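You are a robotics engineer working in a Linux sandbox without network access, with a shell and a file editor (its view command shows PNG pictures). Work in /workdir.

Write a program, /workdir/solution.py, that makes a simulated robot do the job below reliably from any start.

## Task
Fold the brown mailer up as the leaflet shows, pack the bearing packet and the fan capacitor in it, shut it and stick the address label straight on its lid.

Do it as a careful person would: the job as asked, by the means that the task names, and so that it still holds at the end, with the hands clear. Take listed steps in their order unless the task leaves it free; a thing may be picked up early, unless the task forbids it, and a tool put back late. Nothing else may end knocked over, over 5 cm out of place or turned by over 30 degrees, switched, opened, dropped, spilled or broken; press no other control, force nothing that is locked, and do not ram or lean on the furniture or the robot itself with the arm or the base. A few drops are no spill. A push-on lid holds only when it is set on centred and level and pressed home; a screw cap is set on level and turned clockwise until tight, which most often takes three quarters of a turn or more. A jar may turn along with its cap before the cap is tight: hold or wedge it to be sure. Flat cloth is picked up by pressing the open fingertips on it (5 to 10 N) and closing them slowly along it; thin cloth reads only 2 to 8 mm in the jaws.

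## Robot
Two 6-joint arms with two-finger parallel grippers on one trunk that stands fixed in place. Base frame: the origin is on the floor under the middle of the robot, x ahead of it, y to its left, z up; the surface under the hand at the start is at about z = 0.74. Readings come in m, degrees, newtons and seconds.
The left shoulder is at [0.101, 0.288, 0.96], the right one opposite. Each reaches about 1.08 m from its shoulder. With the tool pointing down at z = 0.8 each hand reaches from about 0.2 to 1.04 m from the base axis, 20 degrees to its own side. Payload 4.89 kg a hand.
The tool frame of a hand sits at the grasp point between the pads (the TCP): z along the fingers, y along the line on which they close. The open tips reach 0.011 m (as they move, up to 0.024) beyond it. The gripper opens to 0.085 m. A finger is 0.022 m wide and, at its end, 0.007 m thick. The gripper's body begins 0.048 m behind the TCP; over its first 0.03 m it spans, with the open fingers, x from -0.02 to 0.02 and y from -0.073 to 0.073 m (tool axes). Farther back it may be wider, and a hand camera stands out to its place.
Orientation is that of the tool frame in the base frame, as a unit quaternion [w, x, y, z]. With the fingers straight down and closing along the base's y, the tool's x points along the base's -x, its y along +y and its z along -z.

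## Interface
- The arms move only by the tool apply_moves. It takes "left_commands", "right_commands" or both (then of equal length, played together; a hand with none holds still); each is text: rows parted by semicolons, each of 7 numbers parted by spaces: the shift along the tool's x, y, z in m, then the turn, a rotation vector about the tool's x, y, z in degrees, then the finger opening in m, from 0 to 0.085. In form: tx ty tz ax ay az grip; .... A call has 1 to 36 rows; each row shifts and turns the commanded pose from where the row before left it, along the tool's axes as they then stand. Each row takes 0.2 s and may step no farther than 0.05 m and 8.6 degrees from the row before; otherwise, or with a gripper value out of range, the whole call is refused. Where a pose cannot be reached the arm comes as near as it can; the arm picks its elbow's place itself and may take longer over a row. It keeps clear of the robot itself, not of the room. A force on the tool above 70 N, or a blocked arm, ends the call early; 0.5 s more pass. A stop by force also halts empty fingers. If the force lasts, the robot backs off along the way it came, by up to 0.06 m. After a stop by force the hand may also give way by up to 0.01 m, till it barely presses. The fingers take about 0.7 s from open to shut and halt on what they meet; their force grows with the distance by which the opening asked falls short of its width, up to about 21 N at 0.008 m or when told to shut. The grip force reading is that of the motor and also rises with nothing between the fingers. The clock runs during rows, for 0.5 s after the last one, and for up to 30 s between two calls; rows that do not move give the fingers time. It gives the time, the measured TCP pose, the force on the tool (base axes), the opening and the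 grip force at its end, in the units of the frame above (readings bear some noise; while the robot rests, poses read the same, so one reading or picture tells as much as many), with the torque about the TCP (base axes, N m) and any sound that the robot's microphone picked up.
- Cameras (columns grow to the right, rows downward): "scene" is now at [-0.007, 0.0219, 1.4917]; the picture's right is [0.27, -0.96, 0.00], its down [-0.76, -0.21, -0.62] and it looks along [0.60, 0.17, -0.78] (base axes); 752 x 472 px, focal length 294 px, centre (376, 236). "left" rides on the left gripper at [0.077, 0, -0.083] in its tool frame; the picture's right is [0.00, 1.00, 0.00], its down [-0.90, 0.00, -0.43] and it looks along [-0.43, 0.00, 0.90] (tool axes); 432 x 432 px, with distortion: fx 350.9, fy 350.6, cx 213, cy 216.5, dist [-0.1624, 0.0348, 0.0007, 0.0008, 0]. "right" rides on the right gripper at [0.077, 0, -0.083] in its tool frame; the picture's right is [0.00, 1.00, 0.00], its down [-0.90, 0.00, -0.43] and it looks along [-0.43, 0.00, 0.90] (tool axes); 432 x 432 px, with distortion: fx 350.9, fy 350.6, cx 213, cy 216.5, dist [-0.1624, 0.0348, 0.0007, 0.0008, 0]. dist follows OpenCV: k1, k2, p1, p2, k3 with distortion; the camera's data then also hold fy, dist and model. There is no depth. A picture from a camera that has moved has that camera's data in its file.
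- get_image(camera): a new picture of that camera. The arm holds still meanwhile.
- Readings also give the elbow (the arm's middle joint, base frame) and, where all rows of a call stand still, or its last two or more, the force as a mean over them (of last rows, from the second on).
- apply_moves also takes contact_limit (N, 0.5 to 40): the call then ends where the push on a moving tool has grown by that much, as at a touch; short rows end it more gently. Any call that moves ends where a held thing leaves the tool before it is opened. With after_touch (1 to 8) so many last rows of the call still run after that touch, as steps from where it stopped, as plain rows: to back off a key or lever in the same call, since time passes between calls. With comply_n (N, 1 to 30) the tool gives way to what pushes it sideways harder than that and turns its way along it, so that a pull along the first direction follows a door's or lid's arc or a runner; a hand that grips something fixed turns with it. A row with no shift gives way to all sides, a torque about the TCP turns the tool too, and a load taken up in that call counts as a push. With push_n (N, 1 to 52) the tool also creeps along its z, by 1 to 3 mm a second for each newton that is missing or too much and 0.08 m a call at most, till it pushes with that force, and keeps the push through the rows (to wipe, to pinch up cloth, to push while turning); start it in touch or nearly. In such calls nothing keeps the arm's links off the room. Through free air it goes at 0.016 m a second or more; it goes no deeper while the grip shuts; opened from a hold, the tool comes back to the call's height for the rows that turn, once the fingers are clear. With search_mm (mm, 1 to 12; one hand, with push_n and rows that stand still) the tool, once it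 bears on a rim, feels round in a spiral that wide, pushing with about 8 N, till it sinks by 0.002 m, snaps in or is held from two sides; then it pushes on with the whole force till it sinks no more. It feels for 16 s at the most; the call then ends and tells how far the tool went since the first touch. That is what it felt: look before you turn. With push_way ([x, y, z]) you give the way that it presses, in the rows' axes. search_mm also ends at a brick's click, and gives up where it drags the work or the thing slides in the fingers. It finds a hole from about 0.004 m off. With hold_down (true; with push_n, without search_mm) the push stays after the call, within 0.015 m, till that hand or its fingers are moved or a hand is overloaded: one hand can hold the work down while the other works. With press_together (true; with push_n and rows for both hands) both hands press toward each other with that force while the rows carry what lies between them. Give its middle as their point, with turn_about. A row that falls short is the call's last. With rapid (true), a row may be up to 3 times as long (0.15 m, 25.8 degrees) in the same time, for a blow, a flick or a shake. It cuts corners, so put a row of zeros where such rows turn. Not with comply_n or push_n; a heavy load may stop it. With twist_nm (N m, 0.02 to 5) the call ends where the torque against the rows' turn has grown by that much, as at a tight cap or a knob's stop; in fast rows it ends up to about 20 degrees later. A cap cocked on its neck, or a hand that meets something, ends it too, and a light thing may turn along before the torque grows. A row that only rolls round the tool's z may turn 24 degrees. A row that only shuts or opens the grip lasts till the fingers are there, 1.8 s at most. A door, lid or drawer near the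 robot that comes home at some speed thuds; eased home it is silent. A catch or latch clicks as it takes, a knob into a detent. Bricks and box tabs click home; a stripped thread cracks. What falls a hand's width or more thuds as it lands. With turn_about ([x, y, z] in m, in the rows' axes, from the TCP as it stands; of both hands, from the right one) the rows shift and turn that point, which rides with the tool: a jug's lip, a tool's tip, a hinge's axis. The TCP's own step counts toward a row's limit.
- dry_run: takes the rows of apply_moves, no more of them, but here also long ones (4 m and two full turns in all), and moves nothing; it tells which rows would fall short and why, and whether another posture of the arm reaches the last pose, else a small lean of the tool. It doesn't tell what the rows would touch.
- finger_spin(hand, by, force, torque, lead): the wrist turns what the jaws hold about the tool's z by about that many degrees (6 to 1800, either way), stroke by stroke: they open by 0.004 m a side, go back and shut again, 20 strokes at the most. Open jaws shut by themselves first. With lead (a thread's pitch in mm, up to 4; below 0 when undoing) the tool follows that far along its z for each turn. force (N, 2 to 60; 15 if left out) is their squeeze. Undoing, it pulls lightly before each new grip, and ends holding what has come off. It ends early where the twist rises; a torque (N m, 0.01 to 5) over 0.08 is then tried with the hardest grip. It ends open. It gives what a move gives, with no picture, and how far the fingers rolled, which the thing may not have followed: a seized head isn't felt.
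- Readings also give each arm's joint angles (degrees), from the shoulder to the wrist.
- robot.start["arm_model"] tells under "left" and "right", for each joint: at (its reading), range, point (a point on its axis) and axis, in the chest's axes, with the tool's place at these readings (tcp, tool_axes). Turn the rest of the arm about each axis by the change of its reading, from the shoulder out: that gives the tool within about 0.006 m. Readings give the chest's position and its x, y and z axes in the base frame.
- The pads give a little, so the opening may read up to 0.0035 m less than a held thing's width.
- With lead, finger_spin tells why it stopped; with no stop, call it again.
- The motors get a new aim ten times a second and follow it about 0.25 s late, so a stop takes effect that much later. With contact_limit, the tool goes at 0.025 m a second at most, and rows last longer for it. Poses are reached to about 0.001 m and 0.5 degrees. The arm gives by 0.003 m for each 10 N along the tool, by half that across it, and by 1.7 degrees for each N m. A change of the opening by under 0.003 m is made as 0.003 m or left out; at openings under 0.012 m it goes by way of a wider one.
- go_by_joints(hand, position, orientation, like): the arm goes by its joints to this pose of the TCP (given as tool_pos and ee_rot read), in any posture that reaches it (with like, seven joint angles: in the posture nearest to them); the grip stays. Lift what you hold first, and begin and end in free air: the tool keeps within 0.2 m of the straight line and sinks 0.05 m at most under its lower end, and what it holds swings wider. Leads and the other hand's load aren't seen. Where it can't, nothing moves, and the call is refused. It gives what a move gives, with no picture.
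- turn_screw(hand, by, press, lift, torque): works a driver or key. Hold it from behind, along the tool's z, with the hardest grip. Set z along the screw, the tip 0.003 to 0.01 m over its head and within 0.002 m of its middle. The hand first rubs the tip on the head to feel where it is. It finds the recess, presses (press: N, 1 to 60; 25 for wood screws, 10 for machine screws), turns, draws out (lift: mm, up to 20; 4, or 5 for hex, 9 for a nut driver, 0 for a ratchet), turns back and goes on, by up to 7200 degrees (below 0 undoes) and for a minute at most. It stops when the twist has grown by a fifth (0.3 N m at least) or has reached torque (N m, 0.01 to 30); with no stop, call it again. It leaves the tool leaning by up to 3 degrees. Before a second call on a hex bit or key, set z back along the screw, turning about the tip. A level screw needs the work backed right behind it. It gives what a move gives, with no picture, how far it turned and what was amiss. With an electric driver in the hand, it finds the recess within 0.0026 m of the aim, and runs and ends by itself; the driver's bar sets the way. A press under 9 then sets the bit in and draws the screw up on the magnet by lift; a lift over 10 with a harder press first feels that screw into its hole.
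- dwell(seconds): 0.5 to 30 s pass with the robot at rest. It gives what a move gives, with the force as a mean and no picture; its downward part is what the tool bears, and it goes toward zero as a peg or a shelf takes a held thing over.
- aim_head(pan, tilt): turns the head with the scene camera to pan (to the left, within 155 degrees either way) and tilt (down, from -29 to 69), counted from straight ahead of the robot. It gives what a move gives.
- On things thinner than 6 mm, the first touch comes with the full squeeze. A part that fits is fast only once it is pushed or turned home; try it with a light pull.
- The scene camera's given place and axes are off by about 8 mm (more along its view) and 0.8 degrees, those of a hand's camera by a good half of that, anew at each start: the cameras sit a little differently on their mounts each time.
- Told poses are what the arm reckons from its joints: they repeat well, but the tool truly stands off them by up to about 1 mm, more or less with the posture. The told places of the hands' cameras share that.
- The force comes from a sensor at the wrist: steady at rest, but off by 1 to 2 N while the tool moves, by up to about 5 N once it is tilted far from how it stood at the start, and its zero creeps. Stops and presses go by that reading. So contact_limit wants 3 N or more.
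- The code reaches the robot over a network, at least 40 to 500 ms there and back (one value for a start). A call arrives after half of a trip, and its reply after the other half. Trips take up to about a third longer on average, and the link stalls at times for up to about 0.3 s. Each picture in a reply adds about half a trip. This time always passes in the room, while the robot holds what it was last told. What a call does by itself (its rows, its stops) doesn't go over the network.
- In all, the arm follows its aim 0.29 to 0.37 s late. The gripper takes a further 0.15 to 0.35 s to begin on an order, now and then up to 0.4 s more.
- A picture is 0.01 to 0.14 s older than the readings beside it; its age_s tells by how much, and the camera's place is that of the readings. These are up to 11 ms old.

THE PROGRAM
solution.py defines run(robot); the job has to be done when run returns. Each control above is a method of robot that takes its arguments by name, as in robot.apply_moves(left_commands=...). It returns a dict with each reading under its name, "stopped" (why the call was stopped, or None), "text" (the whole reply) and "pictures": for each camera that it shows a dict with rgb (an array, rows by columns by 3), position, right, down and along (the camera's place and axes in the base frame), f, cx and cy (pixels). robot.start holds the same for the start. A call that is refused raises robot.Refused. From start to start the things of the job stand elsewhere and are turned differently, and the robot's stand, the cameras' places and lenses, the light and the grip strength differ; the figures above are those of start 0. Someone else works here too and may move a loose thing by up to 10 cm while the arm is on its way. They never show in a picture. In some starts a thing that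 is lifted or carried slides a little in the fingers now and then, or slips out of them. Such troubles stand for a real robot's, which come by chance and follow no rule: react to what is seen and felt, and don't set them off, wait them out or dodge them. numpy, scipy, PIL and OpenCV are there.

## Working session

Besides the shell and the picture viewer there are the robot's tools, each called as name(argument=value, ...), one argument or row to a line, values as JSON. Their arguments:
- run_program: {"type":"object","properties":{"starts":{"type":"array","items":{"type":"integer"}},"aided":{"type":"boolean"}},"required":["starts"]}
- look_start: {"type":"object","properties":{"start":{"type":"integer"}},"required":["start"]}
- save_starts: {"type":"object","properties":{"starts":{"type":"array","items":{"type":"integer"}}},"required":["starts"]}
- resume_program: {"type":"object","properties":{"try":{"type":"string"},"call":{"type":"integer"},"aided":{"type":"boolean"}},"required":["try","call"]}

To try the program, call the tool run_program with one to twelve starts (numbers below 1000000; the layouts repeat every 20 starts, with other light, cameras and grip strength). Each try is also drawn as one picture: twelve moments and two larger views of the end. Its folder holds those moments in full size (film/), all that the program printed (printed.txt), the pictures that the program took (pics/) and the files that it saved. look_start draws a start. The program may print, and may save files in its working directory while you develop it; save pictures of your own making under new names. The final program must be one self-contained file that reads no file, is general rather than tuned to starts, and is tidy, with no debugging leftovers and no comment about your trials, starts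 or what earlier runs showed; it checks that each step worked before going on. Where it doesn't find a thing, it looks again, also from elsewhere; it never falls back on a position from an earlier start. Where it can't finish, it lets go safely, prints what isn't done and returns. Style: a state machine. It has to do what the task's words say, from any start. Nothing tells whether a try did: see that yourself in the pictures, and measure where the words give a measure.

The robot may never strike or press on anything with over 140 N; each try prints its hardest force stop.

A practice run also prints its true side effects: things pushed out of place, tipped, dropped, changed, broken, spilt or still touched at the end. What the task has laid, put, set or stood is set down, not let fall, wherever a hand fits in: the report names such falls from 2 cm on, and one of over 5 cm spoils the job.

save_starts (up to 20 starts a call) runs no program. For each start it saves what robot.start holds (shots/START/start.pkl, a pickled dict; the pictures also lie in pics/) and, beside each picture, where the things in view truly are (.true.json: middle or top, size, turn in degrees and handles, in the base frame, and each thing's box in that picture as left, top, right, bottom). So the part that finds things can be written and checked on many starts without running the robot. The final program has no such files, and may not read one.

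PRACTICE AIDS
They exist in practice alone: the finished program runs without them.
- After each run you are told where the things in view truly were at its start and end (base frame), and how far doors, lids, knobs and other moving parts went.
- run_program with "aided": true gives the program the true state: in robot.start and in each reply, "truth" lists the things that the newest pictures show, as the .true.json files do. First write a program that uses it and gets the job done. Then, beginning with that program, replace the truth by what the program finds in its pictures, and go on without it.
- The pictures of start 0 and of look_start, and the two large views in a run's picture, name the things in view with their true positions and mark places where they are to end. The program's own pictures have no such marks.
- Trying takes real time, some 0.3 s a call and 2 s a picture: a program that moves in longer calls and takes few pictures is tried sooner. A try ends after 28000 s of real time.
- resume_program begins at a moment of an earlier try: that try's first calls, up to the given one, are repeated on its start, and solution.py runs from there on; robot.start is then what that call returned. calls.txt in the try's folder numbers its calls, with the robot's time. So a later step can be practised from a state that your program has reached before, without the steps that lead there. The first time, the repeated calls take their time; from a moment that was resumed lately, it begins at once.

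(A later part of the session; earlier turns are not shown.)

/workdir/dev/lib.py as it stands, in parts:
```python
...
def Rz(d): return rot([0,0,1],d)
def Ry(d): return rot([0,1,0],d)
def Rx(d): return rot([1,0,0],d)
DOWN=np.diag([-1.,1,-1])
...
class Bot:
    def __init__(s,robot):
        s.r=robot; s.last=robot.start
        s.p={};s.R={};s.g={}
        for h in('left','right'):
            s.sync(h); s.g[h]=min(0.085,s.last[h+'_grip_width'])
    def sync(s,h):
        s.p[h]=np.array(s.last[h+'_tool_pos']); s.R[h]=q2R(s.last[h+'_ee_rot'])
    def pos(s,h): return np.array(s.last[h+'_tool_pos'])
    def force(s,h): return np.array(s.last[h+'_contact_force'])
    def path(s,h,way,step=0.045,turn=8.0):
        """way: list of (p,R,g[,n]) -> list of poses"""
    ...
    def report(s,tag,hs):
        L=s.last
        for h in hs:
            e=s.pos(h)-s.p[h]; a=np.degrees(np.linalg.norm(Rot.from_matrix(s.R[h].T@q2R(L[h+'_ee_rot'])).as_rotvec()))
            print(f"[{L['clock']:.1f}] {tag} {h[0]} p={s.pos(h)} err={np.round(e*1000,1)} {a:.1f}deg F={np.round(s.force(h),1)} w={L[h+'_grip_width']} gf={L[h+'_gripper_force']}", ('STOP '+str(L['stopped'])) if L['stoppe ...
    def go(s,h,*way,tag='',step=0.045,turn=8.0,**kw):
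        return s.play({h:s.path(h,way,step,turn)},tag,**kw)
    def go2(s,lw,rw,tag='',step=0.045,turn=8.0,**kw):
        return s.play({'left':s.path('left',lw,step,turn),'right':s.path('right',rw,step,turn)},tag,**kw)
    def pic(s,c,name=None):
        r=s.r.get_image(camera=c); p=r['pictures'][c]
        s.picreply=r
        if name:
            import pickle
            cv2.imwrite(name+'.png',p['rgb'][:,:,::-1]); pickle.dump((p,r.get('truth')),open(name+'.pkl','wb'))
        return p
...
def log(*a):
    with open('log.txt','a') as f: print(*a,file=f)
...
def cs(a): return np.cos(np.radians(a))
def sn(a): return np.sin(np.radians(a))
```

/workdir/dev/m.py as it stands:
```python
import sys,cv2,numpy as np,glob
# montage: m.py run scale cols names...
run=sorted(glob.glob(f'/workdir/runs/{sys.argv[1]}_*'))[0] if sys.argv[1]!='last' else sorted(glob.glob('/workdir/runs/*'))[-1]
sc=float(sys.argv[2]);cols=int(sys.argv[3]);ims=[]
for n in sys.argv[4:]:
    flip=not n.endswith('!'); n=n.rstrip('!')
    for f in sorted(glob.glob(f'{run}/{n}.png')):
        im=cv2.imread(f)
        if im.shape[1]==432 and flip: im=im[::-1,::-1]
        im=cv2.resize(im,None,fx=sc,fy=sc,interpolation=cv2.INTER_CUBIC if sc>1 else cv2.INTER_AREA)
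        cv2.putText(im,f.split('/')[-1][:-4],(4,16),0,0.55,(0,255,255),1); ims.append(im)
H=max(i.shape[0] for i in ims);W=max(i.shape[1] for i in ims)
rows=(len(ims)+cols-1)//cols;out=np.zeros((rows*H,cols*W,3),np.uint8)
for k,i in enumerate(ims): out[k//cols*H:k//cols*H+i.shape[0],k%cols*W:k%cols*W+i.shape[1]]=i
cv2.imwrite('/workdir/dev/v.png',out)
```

```bash
cd /workdir; cat > solution.py <<'E'
import sys; sys.path.insert(0,'/workdir/dev')
from lib import *
def run(robot):
    b=Bot(robot)
    b.C=np.array([0.4905,0.082,0.74]); b.RM=Rz(0.6); M=b.M
    D=b.RM@DOWN
    DL=b.RM@Rx(-25)@Rz(90)@DOWN
    b.go('right',([0.45,-0.2,0.95],))
    b.go2([(M(15,10,100),DL,0)],[(M(-150,0,100),D,0)])
    b.go2([(M(15,10,35),)],[(M(-150,0,24.8),)])
    b.go('left',(M(15,10,21),None,None,4),tag='press')
    b.pic('scene','s0')
    V=-20
    b.go('right',(M(-150,V,20),))
    b.go('right',(M(-136,V,20),))
    b.go('right',(M(-136,V,20),None,None,10),push_n=5,push_way=[-1,0,0],tag='edge')
    u=b.loc(b.pos('right'))[0]; r=61
    for z in(5,10,20,30,40):
        p=b.loc(b.p['right']); 
        b.go('right',(M(p[0],V,20+z),None,None,10),push_n=5,push_way=[-1,0,0],tag=f'z{z}')
    b.pic('scene','s1')
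    b.go('right',(M(-150,V,55),),tag='away'); b.dw(5,hs=[])
    def push(a,rad=45):
        return (M(-61.6-11-rad*cs(a)-1.5*sn(a),V,24+1.5+rad*sn(a)-1.5*cs(a)),None,None,2)
    b.go('right',(M(-150,V,30),),(M(-100,V,30),),tag='in',step=0.01)
    b.go('left',(M(15,10,35),),(M(35,70,35),),(M(35,70,22),),tag='press')
    for top in(90,105,120,140,160):
        b.go('right',*[push(a) for a in np.arange(80,top+1,5)],tag=f'p{top}')
        b.dw(1,hs=['right'])
        b.go('right',*[push(a) for a in np.arange(top,79,-5)],(M(-150,V,60),),tag='rel'); b.dw(5,hs=[])
    b.dw(30,hs=[])
E
```

```text
(no output)
```

run_program(
  starts=[0],
  aided=true,
)

```text
start 0: the program ran to its end; ended at 153 s after 39 calls; force stops 0; side effects: spares box is still touched; picture: runs/007_start0/film.png
truly, at the start (base frame, m): brown mailer middle [0.49, 0.082, 0.741], turned -89.0 degrees; bearing packet middle [0.679, 0.474, 0.749], turned 154.0 degrees; brown mailer inside top [0.494, 0.082, 0.743], turned -89.0 degrees; fan capacitor middle [0.579, 0.408, 0.749], turned 7.0 degrees; address label middle [0.745, -0.123, 0.81], turned -117.0 degrees; brown mailer right lid wing middle [0.677, -0.027, 0.741], turned to 0.0 degrees (shut 90.0, open 0.0); brown mailer right back ear middle [0.583, -0.04, 0.741], turned to 0.0 degrees (shut 90.0, open 0.0); brown mailer left inner wall middle [0.489, 0.281, 0.741], turned to 0.0 degrees (shut 90.0, open 0.0); label feeder middle [0.794, -0.147, 0.792], turned -117.0 degrees; brown mailer right wall top middle [0.492, -0.083, 0.741], turned to 0.0 degrees (shut 90.0, open 0.0); brown mailer right outer wall middle [0.492, -0.048, 0.741], turned to 0.0 degrees (shut 90.0, open 0.0); brown mailer lid middle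 [0.675, 0.083, 0.741], turned to -0.0 degrees (shut 90.0, open 0.0); brown mailer right inner wall middle [0.492, -0.118, 0.741], turned to 0.0 degrees (shut 90.0, open 0.0); brown mailer left wall top middle [0.489, 0.246, 0.741], turned to 0.0 degrees (shut 90.0, open 0.0); brown mailer back wall middle [0.584, 0.083, 0.741], turned to -0.0 degrees (shut 90.0, open 0.0); brown mailer tuck flap middle [0.763, 0.084, 0.741], turned to -0.0 degrees (shut 90.0, open 0.0)
truly, at the end (base frame, m): brown mailer middle [0.492, 0.082, 0.741], turned -90.0 degrees; bearing packet middle [0.679, 0.474, 0.749], turned 154.0 degrees; fan capacitor middle [0.579, 0.408, 0.749], turned 7.0 degrees; address label middle [0.745, -0.123, 0.81], turned -117.0 degrees; brown mailer left outer wall middle [0.491, 0.212, 0.742], turned to 0.0 degrees (shut 90.0, open 0.0); brown mailer left back ear middle [0.582, 0.206, 0.742], turned to 0.0 degrees (shut 90.0, open 0.0); brown mailer front wall middle [0.399, 0.082, 0.742], turned to 0.0 degrees (shut 90.0, open 0.0); brown mailer back wall middle [0.585, 0.083, 0.741], turned to 0.0 degrees (shut 90.0, open 0.0); brown mailer left wall top middle [0.49, 0.247, 0.742], turned to -0.0 degrees (shut 90.0, open 0.0); brown mailer right front ear middle [0.401, -0.041, 0.742], turned to -0.0 degrees (shut 90.0, open 0.0); brown mailer left inner wall middle [0.49, 0.282, 0.742], turned to -0.0 degrees (shut 90.0, open 0.0); brown mailer left front ear middle [0.399, 0.204, 0.742], turned to 0.0 degrees (shut 90.0, open 0.0); brown mailer left lid wing middle [0.676, 0.194, 0.741], turned to 0.0 degrees (shut 90.0, open 0.0); brown mailer lid middle [0.676, 0.084, 0.742], turned to -0.0 degrees (shut 90.0, open 0.0); brown mailer right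 outer wall middle [0.493, -0.048, 0.742], turned to -0.0 degrees (shut 90.0, open 0.0); brown mailer right back ear middle [0.584, -0.039, 0.742], turned to 0.0 degrees (shut 90.0, open 0.0)
truly, parts that move: brown mailer right lid wing turns from 90 (shut) to 0 (open) degrees: 0 at the start, 0 to 0 on the way, 0 at the end; brown mailer right back ear turns from 90 (shut) to 0 (open) degrees: 0 at the start, 0 to 0 on the way, 0 at the end; brown mailer left inner wall turns from 90 (shut) to 0 (open) degrees: 0 at the start, 0 to 0 on the way, -0 at the end; brown mailer right wall top turns from 90 (shut) to 0 (open) degrees: 0 at the start, 0 to 0 on the way, -0 at the end; brown mailer right outer wall turns from 90 (shut) to 0 (open) degrees: 0 at the start, 0 to 0 on the way, -0 at the end; brown mailer lid turns from 90 (shut) to 0 (open) degrees: -0 at the start, -0 to -0 on the way, -0 at the end; brown mailer right inner wall turns from 90 (shut) to 0 (open) degrees: 0 at the start, 0 to 0 on the way, 0 at the end; brown mailer left wall top turns from 90 (shut) to 0 (open) degrees: 0 at the start, 0 to 0 on the way, -0 at the end
```

```bash
cd /workdir; dev/l
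```

```text
[8] press l:14.5,10.2,28.4 e=-0.5,0.2,7.4 F=-4.9,3.0,18.5 |  @[0.49, 0.082, 0.741] -89.0 t0
[13] edge r:-135.6,-19.7,19.7 e=0.4,0.3,-0.3 F=-4.9,1.4,-0.2 |  @[0.491, 0.082, 0.741] -89.0 t0
[16] z5 r:-135.5,-19.9,24.0 e=0.1,0.1,-1.0 F=-5.2,2.2,-1.7 | F=4 @[0.491, 0.082, 0.741] -89.0 t0
[18] z10 r:-135.1,-19.9,29.3 e=0.4,0.1,-0.7 F=-4.0,0.0,-1.4 | F=6 @[0.491, 0.082, 0.741] -89.0 t0
[21] z20 r:-128.8,-19.4,42.0 e=6.3,0.6,2.0 F=-0.4,-0.6,-1.1 |  @[0.491, 0.082, 0.741] -89.0 t0
[24] z30 r:-116.1,-20.7,49.7 e=12.7,-0.7,-0.3 F=-0.9,0.5,-0.2
[27] z40 r:-104.6,-19.2,59.2 e=11.5,0.8,-0.8 F=-0.6,-0.2,-0.4
[28] away r:-150.1,-20.5,55.6 e=-0.1,-0.5,0.6 F=-0.7,0.2,-0.1
[34] dw
[36] in r:-100.2,-20.9,30.8 e=-0.2,-0.9,0.8 F=-0.3,0.1,-0.3
[38] press l:34.1,69.2,28.6 e=-0.9,-0.8,6.6 F=-6.0,-2.4,16.4
[40] p90 r:-74.0,-20.5,71.4 e=0.1,-0.5,0.9 F=-0.4,0.3,-0.8
[41] dw r:-74.0,-20.4,71.4 e=0.1,-0.4,0.9 F=-0.2,0.4,-0.7
[44] rel r:-150.3,-21.5,60.7 e=-0.3,-1.5,0.7 F=0.6,1.2,0.0
[49] dw
[53] p105 r:-62.7,-20.5,69.9 e=-0.3,-0.5,0.5 F=-0.8,0.6,0.1
[54] dw r:-62.8,-20.5,70.0 e=-0.4,-0.5,0.6 F=-0.9,0.6,0.2
[58] rel r:-150.4,-20.9,60.7 e=-0.4,-0.9,0.7 F=0.1,0.5,-0.2
[64] dw
[68] p120 r:-51.6,-20.6,65.8 e=-0.2,-0.6,0.6 F=-0.7,-0.2,0.3
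[70] dw r:-51.7,-20.6,65.8 e=-0.3,-0.6,0.6 F=-0.7,0.1,0.3
[74] rel r:-150.2,-21.0,60.5 e=-0.2,-1.0,0.5 F=-0.7,0.1,-0.1
[80] dw |  @[0.491, 0.082, 0.741] -90.0 t0
[86] p140 r:-39.0,-20.6,56.5 e=0.1,-0.6,0.9 F=-1.3,0.0,-0.4
[88] dw r:-39.1,-20.7,56.4 e=-0.0,-0.7,0.8 F=-1.3,0.0,-0.1
[94] rel r:-149.9,-21.3,61.1 e=0.1,-1.3,1.1 F=0.3,-0.0,0.4
[100] dw
[107] p160 r:-31.0,-21.2,43.2 e=-0.2,-1.2,0.9 F=-0.7,0.1,0.4
[109] dw r:-31.1,-21.1,43.2 e=-0.3,-1.1,0.9 F=-0.5,0.2,0.5
[117] rel r:-150.0,-21.1,60.7 e=-0.0,-1.1,0.7 F=0.2,-0.2,0.3 |  @[0.492, 0.082, 0.741] -90.0 t0
[122] dw
[153] dw
```

```bash
cd /workdir; cat > solution.py <<'E'
import sys; sys.path.insert(0,'/workdir/dev')
from lib import *
def run(robot):
    b=Bot(robot)
    b.C=np.array([0.4905,0.082,0.74]); b.RM=Rz(0.6); M=b.M
    DL=b.RM@Rx(-25)@Rz(90)@DOWN
    D=b.RM@Ry(-30)@DOWN
    z=D[:,2]; x=D[:,0]
    def T(u,v,h): return M(u,v,h)-0.024*z+0.011*x   # forward tip edge at (u,v,h)
    b.go('right',([0.45,-0.2,0.95],))
    V=-35
    b.go2([(M(35,70,100),DL,0)],[(T(-150,V,100),D,0)])
    b.go2([(M(35,70,35),)],[(T(-150,V,-40),)])
    b.go('left',(M(35,70,21),None,None,4),tag='press')
    b.pic('scene','s0')
    b.go('right',(T(-103,V,-40),)); b.dw(1,hs=['right'])
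    for h in(-30,-25,-20,-15,-10,-5,0,5):
        b.go('right',(T(-103,V,h),None,None,2)); b.dw(1,tag=f'h{h}',hs=['right'])
    def push(a,rad=45):
        return (T(-61.6-rad*cs(a)-1.5*sn(a),V,1.5+rad*sn(a)-1.5*cs(a)),None,None,1)
    b.go('right',(T(-106,V,13),)); b.dw(1,tag=f'h13',hs=['right'])
    for top in(60,75,90,105,120,140,160):
        b.go('right',*[push(a) for a in np.arange(20,top+1,5)],tag=f'p{top}')
        b.dw(1,hs=['right'])
        b.go('right',*[push(a) for a in np.arange(top,19,-5)],tag='rel'); b.dw(5,hs=['right'])
    b.dw(30,hs=[])
    b.dw(30,hs=[])
E
```

```text
(no output)
```

run_program(
  starts=[0],
  aided=true,
)

```text
start 0: the program ran to its end; ended at 211 s after 55 calls; force stops 0; side effects: spares box is still touched; picture: runs/008_start0/film.png
truly, at the start (base frame, m): brown mailer middle [0.49, 0.082, 0.741], turned -89.0 degrees; bearing packet middle [0.679, 0.474, 0.749], turned 154.0 degrees; brown mailer inside top [0.494, 0.082, 0.743], turned -89.0 degrees; fan capacitor middle [0.579, 0.408, 0.749], turned 7.0 degrees; address label middle [0.745, -0.123, 0.81], turned -117.0 degrees; brown mailer right lid wing middle [0.677, -0.027, 0.741], turned to 0.0 degrees (shut 90.0, open 0.0); brown mailer right back ear middle [0.583, -0.04, 0.741], turned to 0.0 degrees (shut 90.0, open 0.0); brown mailer left inner wall middle [0.489, 0.281, 0.741], turned to 0.0 degrees (shut 90.0, open 0.0); label feeder middle [0.794, -0.147, 0.792], turned -117.0 degrees; brown mailer right wall top middle [0.492, -0.083, 0.741], turned to 0.0 degrees (shut 90.0, open 0.0); brown mailer right outer wall middle [0.492, -0.048, 0.741], turned to 0.0 degrees (shut 90.0, open 0.0); brown mailer lid middle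 [0.675, 0.083, 0.741], turned to -0.0 degrees (shut 90.0, open 0.0); brown mailer right inner wall middle [0.492, -0.118, 0.741], turned to 0.0 degrees (shut 90.0, open 0.0); brown mailer left wall top middle [0.489, 0.246, 0.741], turned to 0.0 degrees (shut 90.0, open 0.0); brown mailer back wall middle [0.584, 0.083, 0.741], turned to -0.0 degrees (shut 90.0, open 0.0); brown mailer tuck flap middle [0.763, 0.084, 0.741], turned to -0.0 degrees (shut 90.0, open 0.0)
truly, at the end (base frame, m): brown mailer middle [0.496, 0.08, 0.741], turned -87.0 degrees; bearing packet middle [0.679, 0.474, 0.749], turned 154.0 degrees; brown mailer inside top [0.5, 0.08, 0.743], turned -87.0 degrees; fan capacitor middle [0.579, 0.408, 0.749], turned 7.0 degrees; address label middle [0.745, -0.123, 0.81], turned -117.0 degrees; brown mailer front wall middle [0.43, 0.076, 0.772], turned to 82.3 degrees (shut 90.0, open 0.0); brown mailer left outer wall middle [0.489, 0.21, 0.742], turned to 0.1 degrees (shut 90.0, open 0.0); brown mailer left back ear middle [0.581, 0.207, 0.742], turned to 0.1 degrees (shut 90.0, open 0.0); brown mailer back wall middle [0.589, 0.085, 0.741], turned to 0.0 degrees (shut 90.0, open 0.0); brown mailer left wall top middle [0.487, 0.245, 0.742], turned to -0.0 degrees (shut 90.0, open 0.0); brown mailer right front ear middle [0.432, -0.046, 0.771], turned to -10.2 degrees (shut 90.0, open 0.0); brown mailer left front ear middle [0.419, 0.198, 0.771], turned to -10.2 degrees (shut 90.0, open 0.0); brown mailer left inner wall middle [0.485, 0.279, 0.742], turned to -0.0 degrees (shut 90.0, open 0.0); brown mailer left lid wing middle [0.675, 0.2, 0.742], turned to 0.0 degrees (shut 90.0, open 0.0); brown mailer lid middle [0.68, 0.09, 0.742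], turned to -0.0 degrees (shut 90.0, open 0.0); brown mailer right outer wall middle [0.503, -0.05, 0.742], turned to -0.0 degrees (shut 90.0, open 0.0)
truly, parts that move: brown mailer right lid wing turns from 90 (shut) to 0 (open) degrees: 0 at the start, 0 to 0 on the way, 0 at the end; brown mailer right back ear turns from 90 (shut) to 0 (open) degrees: 0 at the start, 0 to 0 on the way, 0 at the end; brown mailer left inner wall turns from 90 (shut) to 0 (open) degrees: 0 at the start, 0 to 0 on the way, -0 at the end; brown mailer right wall top turns from 90 (shut) to 0 (open) degrees: 0 at the start, 0 to 0 on the way, -0 at the end; brown mailer right outer wall turns from 90 (shut) to 0 (open) degrees: 0 at the start, 0 to 0 on the way, -0 at the end; brown mailer lid turns from 90 (shut) to 0 (open) degrees: -0 at the start, -0.1 to -0 on the way, -0 at the end; brown mailer right inner wall turns from 90 (shut) to 0 (open) degrees: 0 at the start, 0 to 0 on the way, 0 at the end; brown mailer left wall top turns from 90 (shut) to 0 (open) degrees: 0 at the start, 0 to 0 on the way, -0 at the end
```

```bash
cd /workdir; dev/l
```

```text
[8] press l:34.5,70.1,28.4 e=-0.5,0.1,7.4 F=-5.6,2.0,20.2 |  @[0.49, 0.082, 0.741] -89.0 t0
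[11] dw r:-126.0,-35.1,-24.6 e=-1.4,-0.1,0.1 F=-2.4,-2.4,0.9 |  @[0.491, 0.082, 0.741] -89.0 t0
[14] h-30 r:-125.6,-34.9,-15.2 e=-1.0,0.1,-0.5 F=-1.9,-2.0,-2.4 | F=8 @[0.491, 0.082, 0.742] -89.0 t0
[17] h-25 r:-125.9,-35.0,-9.6 e=-1.3,0.0,0.1 F=-2.5,-2.8,-1.9 | F=8 @[0.491, 0.081, 0.741] -89.0 t0
[20] h-20 r:-125.8,-35.0,-5.4 e=-1.2,0.0,-0.7 F=-1.1,-2.2,-2.0 | F=10 @[0.492, 0.081, 0.742] -89.0 t0
[23] h-15 r:-125.3,-34.9,-0.4 e=-0.7,0.1,-0.7 F=-2.3,-2.8,-3.5 | F=12 B=1 @[0.492, 0.081, 0.742] -89.0 t1
[25] h-10 r:-126.1,-35.2,4.4 e=-1.5,-0.2,-0.9 F=-2.5,-2.5,-3.2 | F=13 B=1 @[0.492, 0.081, 0.743] -89.0 t1
[28] h-5 r:-126.0,-34.7,9.6 e=-1.4,0.3,-0.7 F=-3.2,-2.7,-3.5 | F=14 B=2 @[0.493, 0.081, 0.743] -88.0 t2
[31] h0 r:-126.3,-35.1,14.5 e=-1.7,-0.1,-0.8 F=-2.6,-2.4,-4.2 | F=15 B=2 Lo=1 @[0.493, 0.081, 0.744] -88.0 t2
[34] h5 r:-126.6,-35.2,19.4 e=-2.0,-0.2,-0.9 F=-2.1,-1.4,-2.9 | F=16 B=3 Lo=1 @[0.493, 0.08, 0.744] -88.0 t3
[36] h13 r:-129.3,-34.9,26.9 e=-1.7,0.1,-1.4 F=-1.4,-1.2,-3.2 | F=18 B=3 Lo=1 @[0.494, 0.08, 0.744] -88.0 t3
[39] p60 r:-108.7,-34.8,54.3 e=-1.7,0.2,-0.7 F=-2.6,-1.8,-3.3 | F=52 B=2 Lo=1 @[0.494, 0.08, 0.743] -88.0 t2
[41] dw r:-108.7,-35.0,54.2 e=-1.7,0.0,-0.8 F=-2.2,-2.1,-3.3
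[43] rel r:-127.6,-35.1,30.5 e=-1.6,-0.1,-0.3 F=-0.1,-1.8,0.3 | F=27 Lo=1 @[0.494, 0.08, 0.741] -88.0 t0
[49] dw r:-127.7,-35.0,30.5 e=-1.7,0.0,-0.3 F=-0.3,-1.7,0.3
[52] p75 r:-99.0,-35.4,60.0 e=-2.8,-0.4,0.1 F=-5.9,-2.4,0.1 | F=65 Lo=1 @[0.495, 0.08, 0.741] -87.0 t0
[54] dw r:-98.8,-35.5,60.1 e=-2.6,-0.5,0.2 F=-5.3,-2.6,0.1
[57] rel r:-127.2,-34.8,30.6 e=-1.2,0.2,-0.2 F=0.4,-1.2,0.9 | F=33 Lo=1 @[0.495, 0.08, 0.741] -87.0 t0
[63] dw r:-127.5,-34.9,30.7 e=-1.5,0.1,-0.1 F=0.2,-1.1,1.0
[66] p90 r:-86.9,-34.8,62.9 e=-2.2,0.2,1.1 F=-4.6,-2.2,1.5 | F=80 Lo=1 @[0.496, 0.08, 0.741] -87.0 t0
[68] dw r:-86.7,-34.8,62.8 e=-2.0,0.2,1.0 F=-4.3,-2.3,1.3
[72] rel r:-127.0,-34.9,30.8 e=-1.0,0.1,0.0 F=0.2,-1.5,0.7 | F=42 Lo=1 @[0.496, 0.08, 0.741] -87.0 t0
[77] dw r:-127.1,-35.0,31.0 e=-1.1,0.0,0.2 F=0.3,-1.7,0.7
[82] p105 r:-75.0,-34.6,61.5 e=-2.0,0.4,0.9 F=-4.4,-1.2,3.4 | F=94 Lo=1 @[0.496, 0.08, 0.741] -87.0 t0
[83] dw r:-74.8,-34.6,61.5 e=-1.8,0.4,0.9 F=-4.1,-1.4,3.4
[88] rel r:-127.1,-35.2,30.9 e=-1.1,-0.2,0.1 F=0.2,-1.3,-0.2 | F=50 Lo=1 @[0.496, 0.08, 0.741] -87.0 t0
[94] dw r:-127.1,-35.2,30.9 e=-1.1,-0.2,0.1 F=-0.1,-1.1,-0.1
[98] p120 r:-64.2,-34.4,58.2 e=-2.2,0.6,1.7 F=-3.6,-0.6,3.6 | F=109 Lo=1 @[0.496, 0.08, 0.741] -87.0 t0
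[100] dw r:-64.1,-34.4,58.1 e=-2.1,0.6,1.6 F=-3.3,-0.7,3.4
[105] rel r:-127.3,-35.1,30.3 e=-1.3,-0.1,-0.5 F=0.3,-1.4,0.4 | F=59 Lo=1 @[0.496, 0.08, 0.741] -87.0 t0
[111] dw r:-127.3,-35.0,30.3 e=-1.3,0.0,-0.5 F=0.4,-1.3,0.2
[116] p140 r:-52.0,-34.8,48.5 e=-2.3,0.2,1.6 F=-2.5,-0.4,4.6 | F=130 @[0.496, 0.08, 0.741] -87.0 t0
[118] dw r:-51.8,-34.8,48.4 e=-2.1,0.2,1.5 F=-2.0,-0.3,4.1
[124] rel r:-127.7,-35.1,30.8 e=-1.7,-0.1,0.0 F=-0.2,-1.6,0.9 | F=71 @[0.496, 0.08, 0.741] -87.0 t0
[130] dw r:-127.7,-35.1,30.8 e=-1.7,-0.1,0.0 F=-0.3,-1.5,1.1
[136] p160 r:-45.1,-34.1,40.8 e=-3.7,0.9,7.2 F=-7.4,-1.5,15.9 | F=144 eLF=-18 eRF=-18 @[0.496, 0.08, 0.741] -87.0 t0
[138] dw r:-43.8,-34.2,39.2 e=-2.4,0.8,5.6 F=-5.8,-2.1,12.8 | F=146 eLF=-27 eRF=-27 @[0.496, 0.08, 0.741] -87.0 t0
[144] rel r:-127.2,-34.8,30.8 e=-1.2,0.2,0.0 F=0.2,-0.9,1.0 | F=82 eLF=-10 eRF=-10 @[0.496, 0.08, 0.741] -87.0 t0
[150] dw r:-127.2,-34.8,30.8 e=-1.2,0.2,0.0 F=0.5,-1.0,1.1
[181] dw
[211] dw
```

```bash
cd /workdir
cat >> dev/lib.py <<'E'
def _truthpose(s):
    m=[x for x in s.last['truth'] if x['name']=='brown mailer'][0]
    T={x['name'][13:]:x for x in s.last['truth']}
    s.C=np.array([m['centre'][0],m['centre'][1],0.74]); yaw=m['yaw']+90
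    s.RM=Rz(yaw)
Bot.tp=_truthpose
E
cat > solution.py <<'E'
import sys; sys.path.insert(0,'/workdir/dev')
from lib import *
def run(robot):
    b=Bot(robot)
    b.C=np.array([0.4905,0.082,0.74]); b.RM=Rz(0.6); M=b.M
    D=b.RM@DOWN
    b.go('right',([0.45,-0.25,0.95],))
    b.go('left',(M(0,0,100),D),(M(0,0,20),))
    b.go('left',(M(0,0,12),None,None,4),tag='press')
    b.go('left',(M(60,0,12),None,None,8),tag='drag')
    b.go('left',(M(60,0,12),Rz(15)@D,None,8),tag='turn')
    b.go('left',(M(60,0,12),D,None,8),tag='turn')
    b.go('left',(M(60,0,60),D,0))
    b.tp(); D=b.RM@DOWN
    # side wall: x face
    DR=b.RM@Rz(90)@DOWN   # camera toward -v
    DL=b.RM@Rz(-90)@DOWN
    b.go2([(M(0,0,60),DL,0)],[(M(0,-250,100),DR,0)])
    b.go2([(M(0,-60,35),)],[(M(0,-250,30),)])
    b.go('left',(M(0,-60,17),None,None,4),tag='press')
    b.go('right',(M(0,-250,18),),contact_limit=4,tag='touchR',step=0.002)
    z0=b.loc(b.pos('right'))[2]+0.2
    b.go('right',(M(0,-241,z0),None,None,3),tag='near')
    r=129
    way=[(M(0,-241,z0),None,None,8)]+[(M(0,-241+r*(1-cs(a)),z0+r*sn(a)),) for a in (1,2,4,6,8,10,12,14,16,18,20)]
    b.go('right',*way,push_n=7,push_way=[-1,0,0],tag='lift')
    b.pic('right','e0')
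    b.go('right',(M(0,-270,z0+40),),tag='away')
    # front wall: x face
    b.go('left',(M(0,-60,60),))
    b.tp(); D=b.RM@DOWN
    DL=b.RM@Rx(-10)@Rz(-90)@DOWN
    b.go2([(M(-20,0,60),DL,0)],[(M(-150,-200,120),D,0),(M(-150,0,100),D,0)])
    b.go2([(M(-20,0,35),)],[(M(-135,0,30),)])
    b.go('left',(M(-20,0,16),None,None,4),tag='press')
    V=-25
    b.go('right',(M(-136,V,30),))
    b.go('right',(M(-136,V,18),),contact_limit=4,tag='touchR',step=0.002)
    z0=b.loc(b.pos('right'))[2]+0.2
    b.go('right',(M(-136,V,z0),None,None,3),tag='near')
    r=60
    way=[(M(-136,V,z0),None,None,10)]+[(M(-136+r*(1-cs(a)),V,z0+r*sn(a)),) for a in (1,2,4,7,10,13,16,20,24,28,32)]
    b.go('right',*way,push_n=11,push_way=[-1,0,0],tag='lift')
    b.pic('right','e1')
    b.go('right',(M(-160,V,z0+30),),tag='away')
E
```

```text
(no output)
```

run_program(
  starts=[0],
  aided=true,
)

```text
start 0: the program ran to its end; ended at 50 s after 25 calls; force stops 0; side effects: spares box is still touched; picture: runs/009_start0/film.png
truly, at the start (base frame, m): brown mailer middle [0.49, 0.082, 0.741], turned -89.0 degrees; bearing packet middle [0.679, 0.474, 0.749], turned 154.0 degrees; brown mailer inside top [0.494, 0.082, 0.743], turned -89.0 degrees; fan capacitor middle [0.579, 0.408, 0.749], turned 7.0 degrees; address label middle [0.745, -0.123, 0.81], turned -117.0 degrees; brown mailer right lid wing middle [0.677, -0.027, 0.741], turned to 0.0 degrees (shut 90.0, open 0.0); brown mailer right back ear middle [0.583, -0.04, 0.741], turned to 0.0 degrees (shut 90.0, open 0.0); brown mailer left inner wall middle [0.489, 0.281, 0.741], turned to 0.0 degrees (shut 90.0, open 0.0); label feeder middle [0.794, -0.147, 0.792], turned -117.0 degrees; brown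 mailer right wall top middle [0.492, -0.083, 0.741], turned to 0.0 degrees (shut 90.0, open 0.0); brown mailer right outer wall middle [0.492, -0.048, 0.741], turned to 0.0 degrees (shut 90.0, open 0.0); brown mailer lid middle [0.675, 0.083, 0.741], turned to -0.0 degrees (shut 90.0, open 0.0); brown mailer right inner wall middle [0.492, -0.118, 0.741], turned to 0.0 degrees (shut 90.0, open 0.0); brown mailer left wall top middle [0.489, 0.246, 0.741], turned to 0.0 degrees (shut 90.0, open 0.0); brown mailer back wall middle [0.584, 0.083, 0.741], turned to -0.0 degrees (shut 90.0, open 0.0); brown mailer tuck flap middle [0.763, 0.084, 0.741], turned to -0.0 degrees (shut 90.0, open 0.0)
truly, at the end (base frame, m): brown mailer middle [0.491, 0.088, 0.741], turned -90.0 degrees; bearing packet middle [0.679, 0.474, 0.749], turned 154.0 degrees; fan capacitor middle [0.579, 0.408, 0.749], turned 7.0 degrees; address label middle [0.745, -0.123, 0.81], turned -117.0 degrees; brown mailer front wall middle [0.399, 0.088, 0.742], turned to 0.0 degrees (shut 90.0, open 0.0); brown mailer back wall middle [0.585, 0.088, 0.741], turned to 0.0 degrees (shut 90.0, open 0.0); brown mailer right outer wall middle [0.492, -0.042, 0.742], turned to 0.7 degrees (shut 90.0, open 0.0); brown mailer left outer wall middle [0.491, 0.218, 0.742], turned to 0.0 degrees (shut 90.0, open 0.0); brown mailer right front ear middle [0.4, -0.034, 0.742], turned to 0.0 degrees (shut 90.0, open 0.0); brown mailer left front ear middle [0.399, 0.21, 0.742], turned to 0.0 degrees (shut 90.0, open 0.0); brown mailer right back ear middle [0.583, -0.034, 0.742], turned to 0.0 degrees (shut 90.0, open 0.0); brown mailer left back ear middle [0.583, 0.211, 0.742], turned to 0.0 degrees (shut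 90.0, open 0.0); brown mailer right wall top middle [0.492, -0.077, 0.742], turned to 0.5 degrees (shut 90.0, open 0.0); brown mailer left wall top middle [0.491, 0.253, 0.742], turned to -0.0 degrees (shut 90.0, open 0.0); brown mailer right inner wall middle [0.492, -0.111, 0.743], turned to 0.4 degrees (shut 90.0, open 0.0); brown mailer left inner wall middle [0.491, 0.287, 0.742], turned to -0.0 degrees (shut 90.0, open 0.0)
truly, parts that move: brown mailer right lid wing turns from 90 (shut) to 0 (open) degrees: 0 at the start, 0 to 0 on the way, 0 at the end; brown mailer right back ear turns from 90 (shut) to 0 (open) degrees: 0 at the start, 0 to 0 on the way, 0 at the end; brown mailer left inner wall turns from 90 (shut) to 0 (open) degrees: 0 at the start, 0 to 0 on the way, -0 at the end; brown mailer right wall top turns from 90 (shut) to 0 (open) degrees: 0 at the start, 0 to 0.5 on the way, 0.5 at the end; brown mailer right outer wall turns from 90 (shut) to 0 (open) degrees: 0 at the start, 0 to 0.7 on the way, 0.7 at the end; brown mailer lid turns from 90 (shut) to 0 (open) degrees: -0 at the start, -0 to -0 on the way, 0 at the end; brown mailer right inner wall turns from 90 (shut) to 0 (open) degrees: 0 at the start, 0 to 0.4 on the way, 0.4 at the end; brown mailer left wall top turns from 90 (shut) to 0 (open) degrees: 0 at the start, 0 to 0 on the way, -0 at the end
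```

```bash
cd /workdir; dev/l
```

```text
[7] press l:-0.1,0.1,13.6 e=-0.1,0.1,1.6 F=-0.7,0.9,4.6 w=85.3 |  @[0.49, 0.082, 0.741] -89.0 t0
[9] drag l:59.2,0.2,13.7 e=-0.8,0.2,1.7 F=-4.1,0.6,6.1 w=85.7 |  @[0.49, 0.082, 0.742] -89.0 t0
[12] turn l:60.2,0.4,13.5 e=0.2,0.4,1.5 F=0.8,-0.0,3.1 w=85.3 |  @[0.49, 0.082, 0.741] -89.0 t0
[14] turn l:60.4,-0.0,13.4 e=0.4,-0.0,1.4 F=-0.6,-0.4,3.2 w=85.3
[22] press l:-0.1,-60.1,26.3 e=-0.1,-0.1,9.3 F=-4.7,3.4,23.6
[24] touchR r:-0.5,-249.1,23.7 e=-0.5,0.9,5.7 F=-0.3,0.2,0.0 STOP
[25] near r:0.8,-241.5,24.1 e=0.8,-0.5,0.2 F=-0.3,-0.3,-0.1
[30] lift r:0.5,-213.9,68.0 e=0.5,19.3,-0.0 F=-0.1,-0.1,-1.0 | Ro=1 @[0.491, 0.088, 0.741] -90.0 t0
[31] away r:-0.2,-269.9,63.7 e=-0.2,0.1,-0.2 F=-0.0,-0.1,0.0
[39] press l:-20.1,-0.1,28.0 e=-0.1,-0.1,12.0 F=-4.1,0.7,8.2
[42] touchR r:-140.8,-25.2,39.0 e=-4.8,-0.2,21.0 F=0.2,-0.2,0.0
[44] near r:-136.0,-25.2,39.6 e=0.0,-0.2,0.4 F=-0.7,-0.5,-0.4
[48] lift r:-88.5,-26.0,66.5 e=38.4,-1.0,-4.5 F=-12.3,-0.6,-8.4
[50] away r:-155.2,-23.2,74.2 e=4.8,1.8,5.0 F=0.0,0.0,-0.5
```

```bash
cd /workdir; cat > solution.py <<'E'
import sys; sys.path.insert(0,'/workdir/dev')
from lib import *
def run(robot):
    b=Bot(robot)
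    b.C=np.array([0.4905,0.082,0.74]); b.RM=Rz(0.6); M=b.M
    D=b.RM@DOWN
    b.go('right',([0.45,-0.25,0.95],))
    b.go('left',(M(0,0,100),D,0),(M(0,0,32),))
    b.go('left',(M(0,0,19),None,None,4),tag='press')
    b.go('left',(M(15,0,19),None,None,8),tag='drag')
    b.go('left',(M(30,0,19),None,None,8),tag='drag')
    b.go('left',(M(30,0,60),),(M(0,130,60),),(M(0,130,32),))
    b.go('left',(M(0,130,21),None,None,4),tag='press')
    b.go('left',(M(0,115,21),None,None,8),tag='drag')
    b.go('left',(M(0,130,60),))
    R=Ry(-30)@D
    b.go('left',(M(0,0,60),R),(M(0,0,35),))
    b.go('left',(M(0,0,23),None,None,4),tag='press30')
    b.go('left',(M(15,0,23),None,None,8),tag='drag')
    b.go('left',(M(15,0,60),))
    R=Rx(-30)@D
    b.go('left',(M(0,0,60),R),(M(0,0,35),))
    b.go('left',(M(0,0,21),None,None,4),tag='press30y')
    b.go('left',(M(15,0,21),None,None,8),tag='drag')
    b.go('left',(M(15,0,60),))
    b.tp(); D=b.RM@DOWN
    DR=b.RM@Rz(90)@DOWN   # camera toward -v
    DL=b.RM@Rz(-90)@DOWN
    b.go2([(M(0,0,60),DL,0)],[(M(0,-250,100),DR,0)])
    b.go2([(M(0,-60,35),)],[(M(0,-250,30),)])
    b.go('left',(M(0,-60,15),None,None,4),tag='press')
    b.go('right',(M(0,-250,18),),contact_limit=4,tag='touchR',step=0.002)
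    z0=b.loc(b.pos('right'))[2]+0.2
    b.go('right',(M(0,-243,z0),None,None,3),tag='near')
    v=-243
    b.dw(0.5,hs=['right']); F0=b.RM.T@b.force('right')
    for i in range(12):
        v+=1; b.go('right',(M(0,v,z0),None,None,3),tag='in')
        if (b.RM.T@b.force('right')-F0)[1]<-5: break
    r=129
    for a in (1,2,4,6,8,10,14,18,22,26,30,35,40):
        b.go('right',(M(0,v+r*(1-cs(a)),z0+r*sn(a)),None,None,3),tag=f'a{a}')
    b.pic('right','e0')
    b.go('right',(M(0,-270,z0+60),),tag='away')
E
```

```text
(no output)
```

run_program(
  starts=[0],
  aided=true,
)

```text
start 0: the program ran to its end; ended at 78 s after 50 calls; force stops 0; side effects: spares box is still touched; picture: runs/010_start0/film.png
truly, at the start (base frame, m): brown mailer middle [0.49, 0.082, 0.741], turned -89.0 degrees; bearing packet middle [0.679, 0.474, 0.749], turned 154.0 degrees; brown mailer inside top [0.494, 0.082, 0.743], turned -89.0 degrees; fan capacitor middle [0.579, 0.408, 0.749], turned 7.0 degrees; address label middle [0.745, -0.123, 0.81], turned -117.0 degrees; brown mailer right lid wing middle [0.677, -0.027, 0.741], turned to 0.0 degrees (shut 90.0, open 0.0); brown mailer right back ear middle [0.583, -0.04, 0.741], turned to 0.0 degrees (shut 90.0, open 0.0); brown mailer left inner wall middle [0.489, 0.281, 0.741], turned to 0.0 degrees (shut 90.0, open 0.0); label feeder middle [0.794, -0.147, 0.792], turned -117.0 degrees; brown mailer right wall top middle [0.492, -0.083, 0.741], turned to 0.0 degrees (shut 90.0, open 0.0); brown mailer right outer wall middle [0.492, -0.048, 0.741], turned to 0.0 degrees (shut 90.0, open 0.0); brown mailer lid middle [0.675, 0.083, 0.741], turned to -0.0 degrees (shut 90.0, open 0.0); brown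 mailer right inner wall middle [0.492, -0.118, 0.741], turned to 0.0 degrees (shut 90.0, open 0.0); brown mailer left wall top middle [0.489, 0.246, 0.741], turned to 0.0 degrees (shut 90.0, open 0.0); brown mailer back wall middle [0.584, 0.083, 0.741], turned to -0.0 degrees (shut 90.0, open 0.0); brown mailer tuck flap middle [0.763, 0.084, 0.741], turned to -0.0 degrees (shut 90.0, open 0.0)
truly, at the end (base frame, m): brown mailer middle [0.492, 0.089, 0.741], turned -90.0 degrees; bearing packet middle [0.679, 0.474, 0.749], turned 154.0 degrees; brown mailer inside top [0.496, 0.089, 0.743], turned -90.0 degrees; fan capacitor middle [0.579, 0.408, 0.749], turned 7.0 degrees; address label middle [0.745, -0.123, 0.81], turned -117.0 degrees; brown mailer right outer wall middle [0.492, -0.041, 0.742], turned to 0.7 degrees (shut 90.0, open 0.0); brown mailer right wall top middle [0.492, -0.075, 0.742], turned to 0.2 degrees (shut 90.0, open 0.0); brown mailer right front ear middle [0.4, -0.033, 0.742], turned to 0.0 degrees (shut 90.0, open 0.0); brown mailer right back ear middle [0.584, -0.033, 0.742], turned to 0.0 degrees (shut 90.0, open 0.0); brown mailer right inner wall middle [0.492, -0.11, 0.743], turned to 0.1 degrees (shut 90.0, open 0.0); brown mailer front wall middle [0.399, 0.089, 0.742], turned to 0.0 degrees (shut 90.0, open 0.0); brown mailer back wall middle [0.585, 0.089, 0.741], turned to 0.0 degrees (shut 90.0, open 0.0); brown mailer right lid wing middle [0.677, -0.021, 0.742], turned to 0.0 degrees (shut 90.0, open 0.0); brown mailer lid middle [0.676, 0.09, 0.741], turned to -0.0 degrees (shut 90.0, open 0.0); brown mailer left outer wall middle [0.492, 0.219, 0.741], turned to -0.0 degrees (shut 90.0, open 0.0); brown mailer left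 front ear middle [0.4, 0.212, 0.742], turned to 0.0 degrees (shut 90.0, open 0.0)
truly, parts that move: brown mailer right lid wing turns from 90 (shut) to 0 (open) degrees: 0 at the start, 0 to 0 on the way, 0 at the end; brown mailer right back ear turns from 90 (shut) to 0 (open) degrees: 0 at the start, 0 to 0 on the way, 0 at the end; brown mailer left inner wall turns from 90 (shut) to 0 (open) degrees: 0 at the start, 0 to 0 on the way, -0 at the end; brown mailer right wall top turns from 90 (shut) to 0 (open) degrees: 0 at the start, 0 to 0.2 on the way, 0.2 at the end; brown mailer right outer wall turns from 90 (shut) to 0 (open) degrees: 0 at the start, 0 to 1.3 on the way, 0.7 at the end; brown mailer lid turns from 90 (shut) to 0 (open) degrees: -0 at the start, -0 to -0 on the way, -0 at the end; brown mailer right inner wall turns from 90 (shut) to 0 (open) degrees: 0 at the start, 0 to 0.1 on the way, 0.1 at the end; brown mailer left wall top turns from 90 (shut) to 0 (open) degrees: 0 at the start, 0 to 0.3 on the way, 0.3 at the end
```

```bash
cd /workdir; dev/l
```

```text
[7] press l:-0.1,-0.1,26.4 e=-0.1,-0.1,7.4 F=-4.6,2.6,18.9 |  @[0.49, 0.082, 0.741] -89.0 t0
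[9] drag l:13.2,-0.6,26.6 e=-1.8,-0.6,7.6 F=-10.4,-0.7,18.4 |  @[0.491, 0.082, 0.741] -89.0 t0
[11] drag l:28.1,-0.7,26.6 e=-1.9,-0.7,7.6 F=-10.1,-0.6,18.2
[15] press l:0.5,129.7,26.6 e=0.5,-0.3,5.6 F=-3.3,0.8,13.8
[17] drag l:1.8,117.1,26.7 e=1.8,2.1,5.7 F=-0.2,8.4,15.4
[22] press30 l:0.5,-0.3,28.8 e=0.5,-0.3,5.8 F=-2.7,3.1,12.4
[24] drag l:12.4,-1.0,28.7 e=-2.6,-1.0,5.7 F=-9.1,1.6,13.3
[29] press30y l:-0.5,-0.3,24.4 e=-0.5,-0.3,3.4 F=-2.4,3.3,7.5
[31] drag l:13.9,-0.9,24.9 e=-1.1,-0.9,3.9 F=-5.7,2.8,7.0
[38] press l:-0.2,-60.3,26.4 e=-0.2,-0.3,11.4 F=-6.1,4.0,28.1
[40] touchR r:-0.9,-248.9,23.8 e=-0.9,1.1,5.8 F=-0.4,0.2,0.7 STOP
[41] near r:1.1,-243.3,23.9 e=1.1,-0.3,-0.1 F=-1.1,-0.6,0.2
[42] dw r:1.0,-243.3,23.9 e=1.0,-0.3,-0.1 F=-0.9,-0.5,0.2
[44] in r:0.8,-242.1,24.0 e=0.8,-0.1,0.0 F=-1.0,-0.5,-0.2
[45] in r:0.6,-241.4,23.9 e=0.6,-0.4,-0.1 F=-0.5,0.0,-0.4
[46] in r:0.6,-241.4,23.9 e=0.6,-1.4,-0.1 F=-0.7,0.1,-0.4
[48] in r:0.2,-240.2,23.9 e=0.2,-1.2,-0.1 F=0.3,0.2,-0.5
[49] in r:1.0,-239.6,24.1 e=1.0,-1.6,0.1 F=0.1,-2.2,-0.2
[51] in r:0.6,-238.7,24.0 e=0.6,-1.7,0.0 F=-0.2,-1.9,-0.3 |  @[0.491, 0.083, 0.741] -89.0 t0
[52] in r:0.1,-237.9,24.2 e=0.1,-1.9,0.2 F=-0.2,-1.7,-0.4 |  @[0.491, 0.084, 0.741] -90.0 t0
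[53] in r:0.5,-236.3,23.8 e=0.5,-1.3,-0.2 F=-0.3,-2.0,-0.6 |  @[0.491, 0.085, 0.741] -90.0 t0
[55] in r:0.4,-235.4,23.9 e=0.4,-1.4,-0.1 F=0.1,-2.6,0.0 |  @[0.491, 0.086, 0.741] -90.0 t0
[56] in r:0.9,-234.8,23.9 e=0.9,-1.8,-0.1 F=-0.7,-1.9,-0.2 |  @[0.491, 0.087, 0.741] -90.0 t0
[58] in r:0.6,-234.1,23.9 e=0.6,-2.1,-0.1 F=-0.2,-1.4,-0.3 |  @[0.492, 0.088, 0.741] -90.0 t0
[59] in r:0.4,-232.9,24.0 e=0.4,-1.9,0.0 F=-0.3,-1.9,-0.3 |  @[0.492, 0.089, 0.741] -90.0 t0
[60] a1 r:0.2,-232.4,26.0 e=0.2,-1.5,-0.3 F=-0.4,-1.6,-0.6 | Ro=1 @[0.492, 0.089, 0.741] -90.0 t0
[62] a2 r:0.0,-232.4,28.0 e=0.0,-1.5,-0.5 F=-0.9,-1.0,-0.5
[63] a4 r:0.7,-232.0,32.6 e=0.7,-1.4,-0.4 F=0.3,-0.2,-0.7
[64] a6 r:0.4,-232.1,37.2 e=0.4,-1.8,-0.3 F=0.2,0.2,-0.9
[66] a8 r:0.3,-231.1,42.0 e=0.3,-1.4,0.0 F=0.1,0.8,-0.9
[67] a10 r:1.1,-230.8,46.0 e=1.1,-1.7,-0.4 F=-1.2,-0.1,-0.9
[68] a14 r:0.3,-229.1,55.6 e=0.3,-2.0,0.4 F=-0.3,-0.3,-0.4
[70] a18 r:0.1,-227.3,63.5 e=0.1,-2.7,-0.4 F=-0.2,-0.1,-0.8
[71] a22 r:0.4,-224.0,72.5 e=0.4,-2.4,0.2 F=-0.1,-0.2,-0.9
[73] a26 r:0.5,-219.9,80.0 e=0.5,-2.0,-0.5 F=-0.5,-0.3,-1.0
[74] a30 r:0.1,-215.5,88.2 e=0.1,-1.8,-0.3 F=-0.2,1.1,-0.1
[75] a35 r:0.5,-210.1,97.4 e=0.5,-2.5,-0.6 F=-0.2,0.0,-0.3
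[77] a40 r:-0.1,-202.8,106.6 e=-0.1,-2.0,-0.3 F=0.0,0.3,-1.1
[78] away r:0.6,-272.2,84.0 e=0.6,-2.2,-0.0 F=-0.1,0.4,-0.2
```

```bash
cd /workdir; python3 - <<'E'
s=open('dev/lib.py').read()
s=s.replace("""    for h in hs:
        e=s.pos(h)-s.p[h]; p=s.pos(h); F=s.force(h)
        if hasattr""","""    for h in('left','right'):
        if h not in hs:
            if np.linalg.norm(s.force(h))>3: o+=f" ({h[0]}F={','.join(f'{x:.0f}' for x in s.force(h))})"
            continue
        e=s.pos(h)-s.p[h]; p=s.pos(h); F=s.force(h)
        if hasattr""")
open('dev/lib.py','w').write(s)
E
cat > solution.py <<'E'
import sys; sys.path.insert(0,'/workdir/dev')
from lib import *
def run(robot):
    b=Bot(robot)
    b.C=np.array([0.4905,0.082,0.74]); b.RM=Rz(0.6); M=b.M
    D=b.RM@DOWN
    b.go('right',([0.45,-0.25,0.95],))
    DR=b.RM@Rz(90)@DOWN   # camera toward -v
    DL=b.RM@Rz(-90)@DOWN
    b.go2([(M(0,0,100),DL,0)],[(M(0,-250,100),DR,0)])
    b.go2([(M(0,-60,35),)],[(M(0,-250,30),)])
    b.go('left',(M(0,-60,26),None,None,3),)
    b.go('left',(M(0,-60,26),None,None,6),tag='press',push_n=30,hold_down=True)
    log(b.last['text'][-300:])
    b.go('right',(M(0,-250,18),),contact_limit=4,tag='touchR',step=0.002)
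    z0=b.loc(b.pos('right'))[2]+0.2
    b.go('right',(M(0,-243,z0),None,None,3),tag='near')
    v=-243
    b.dw(0.5,hs=['right']); F0=b.RM.T@b.force('right')
    for i in range(12):
        v+=1; b.go('right',(M(0,v,z0),None,None,3),tag='in')
        if (b.RM.T@b.force('right')-F0)[1]<-5: break
    r=129
    for a in (1,2,4,6,8,10,14,18,22,26,30,35,40):
        b.go('right',(M(0,v+r*(1-cs(a)),z0+r*sn(a)),None,None,3),tag=f'a{a}')
    b.pic('right','e0')
    b.go('right',(M(0,-270,z0+60),),tag='away')
E
```

```text
(no output)
```

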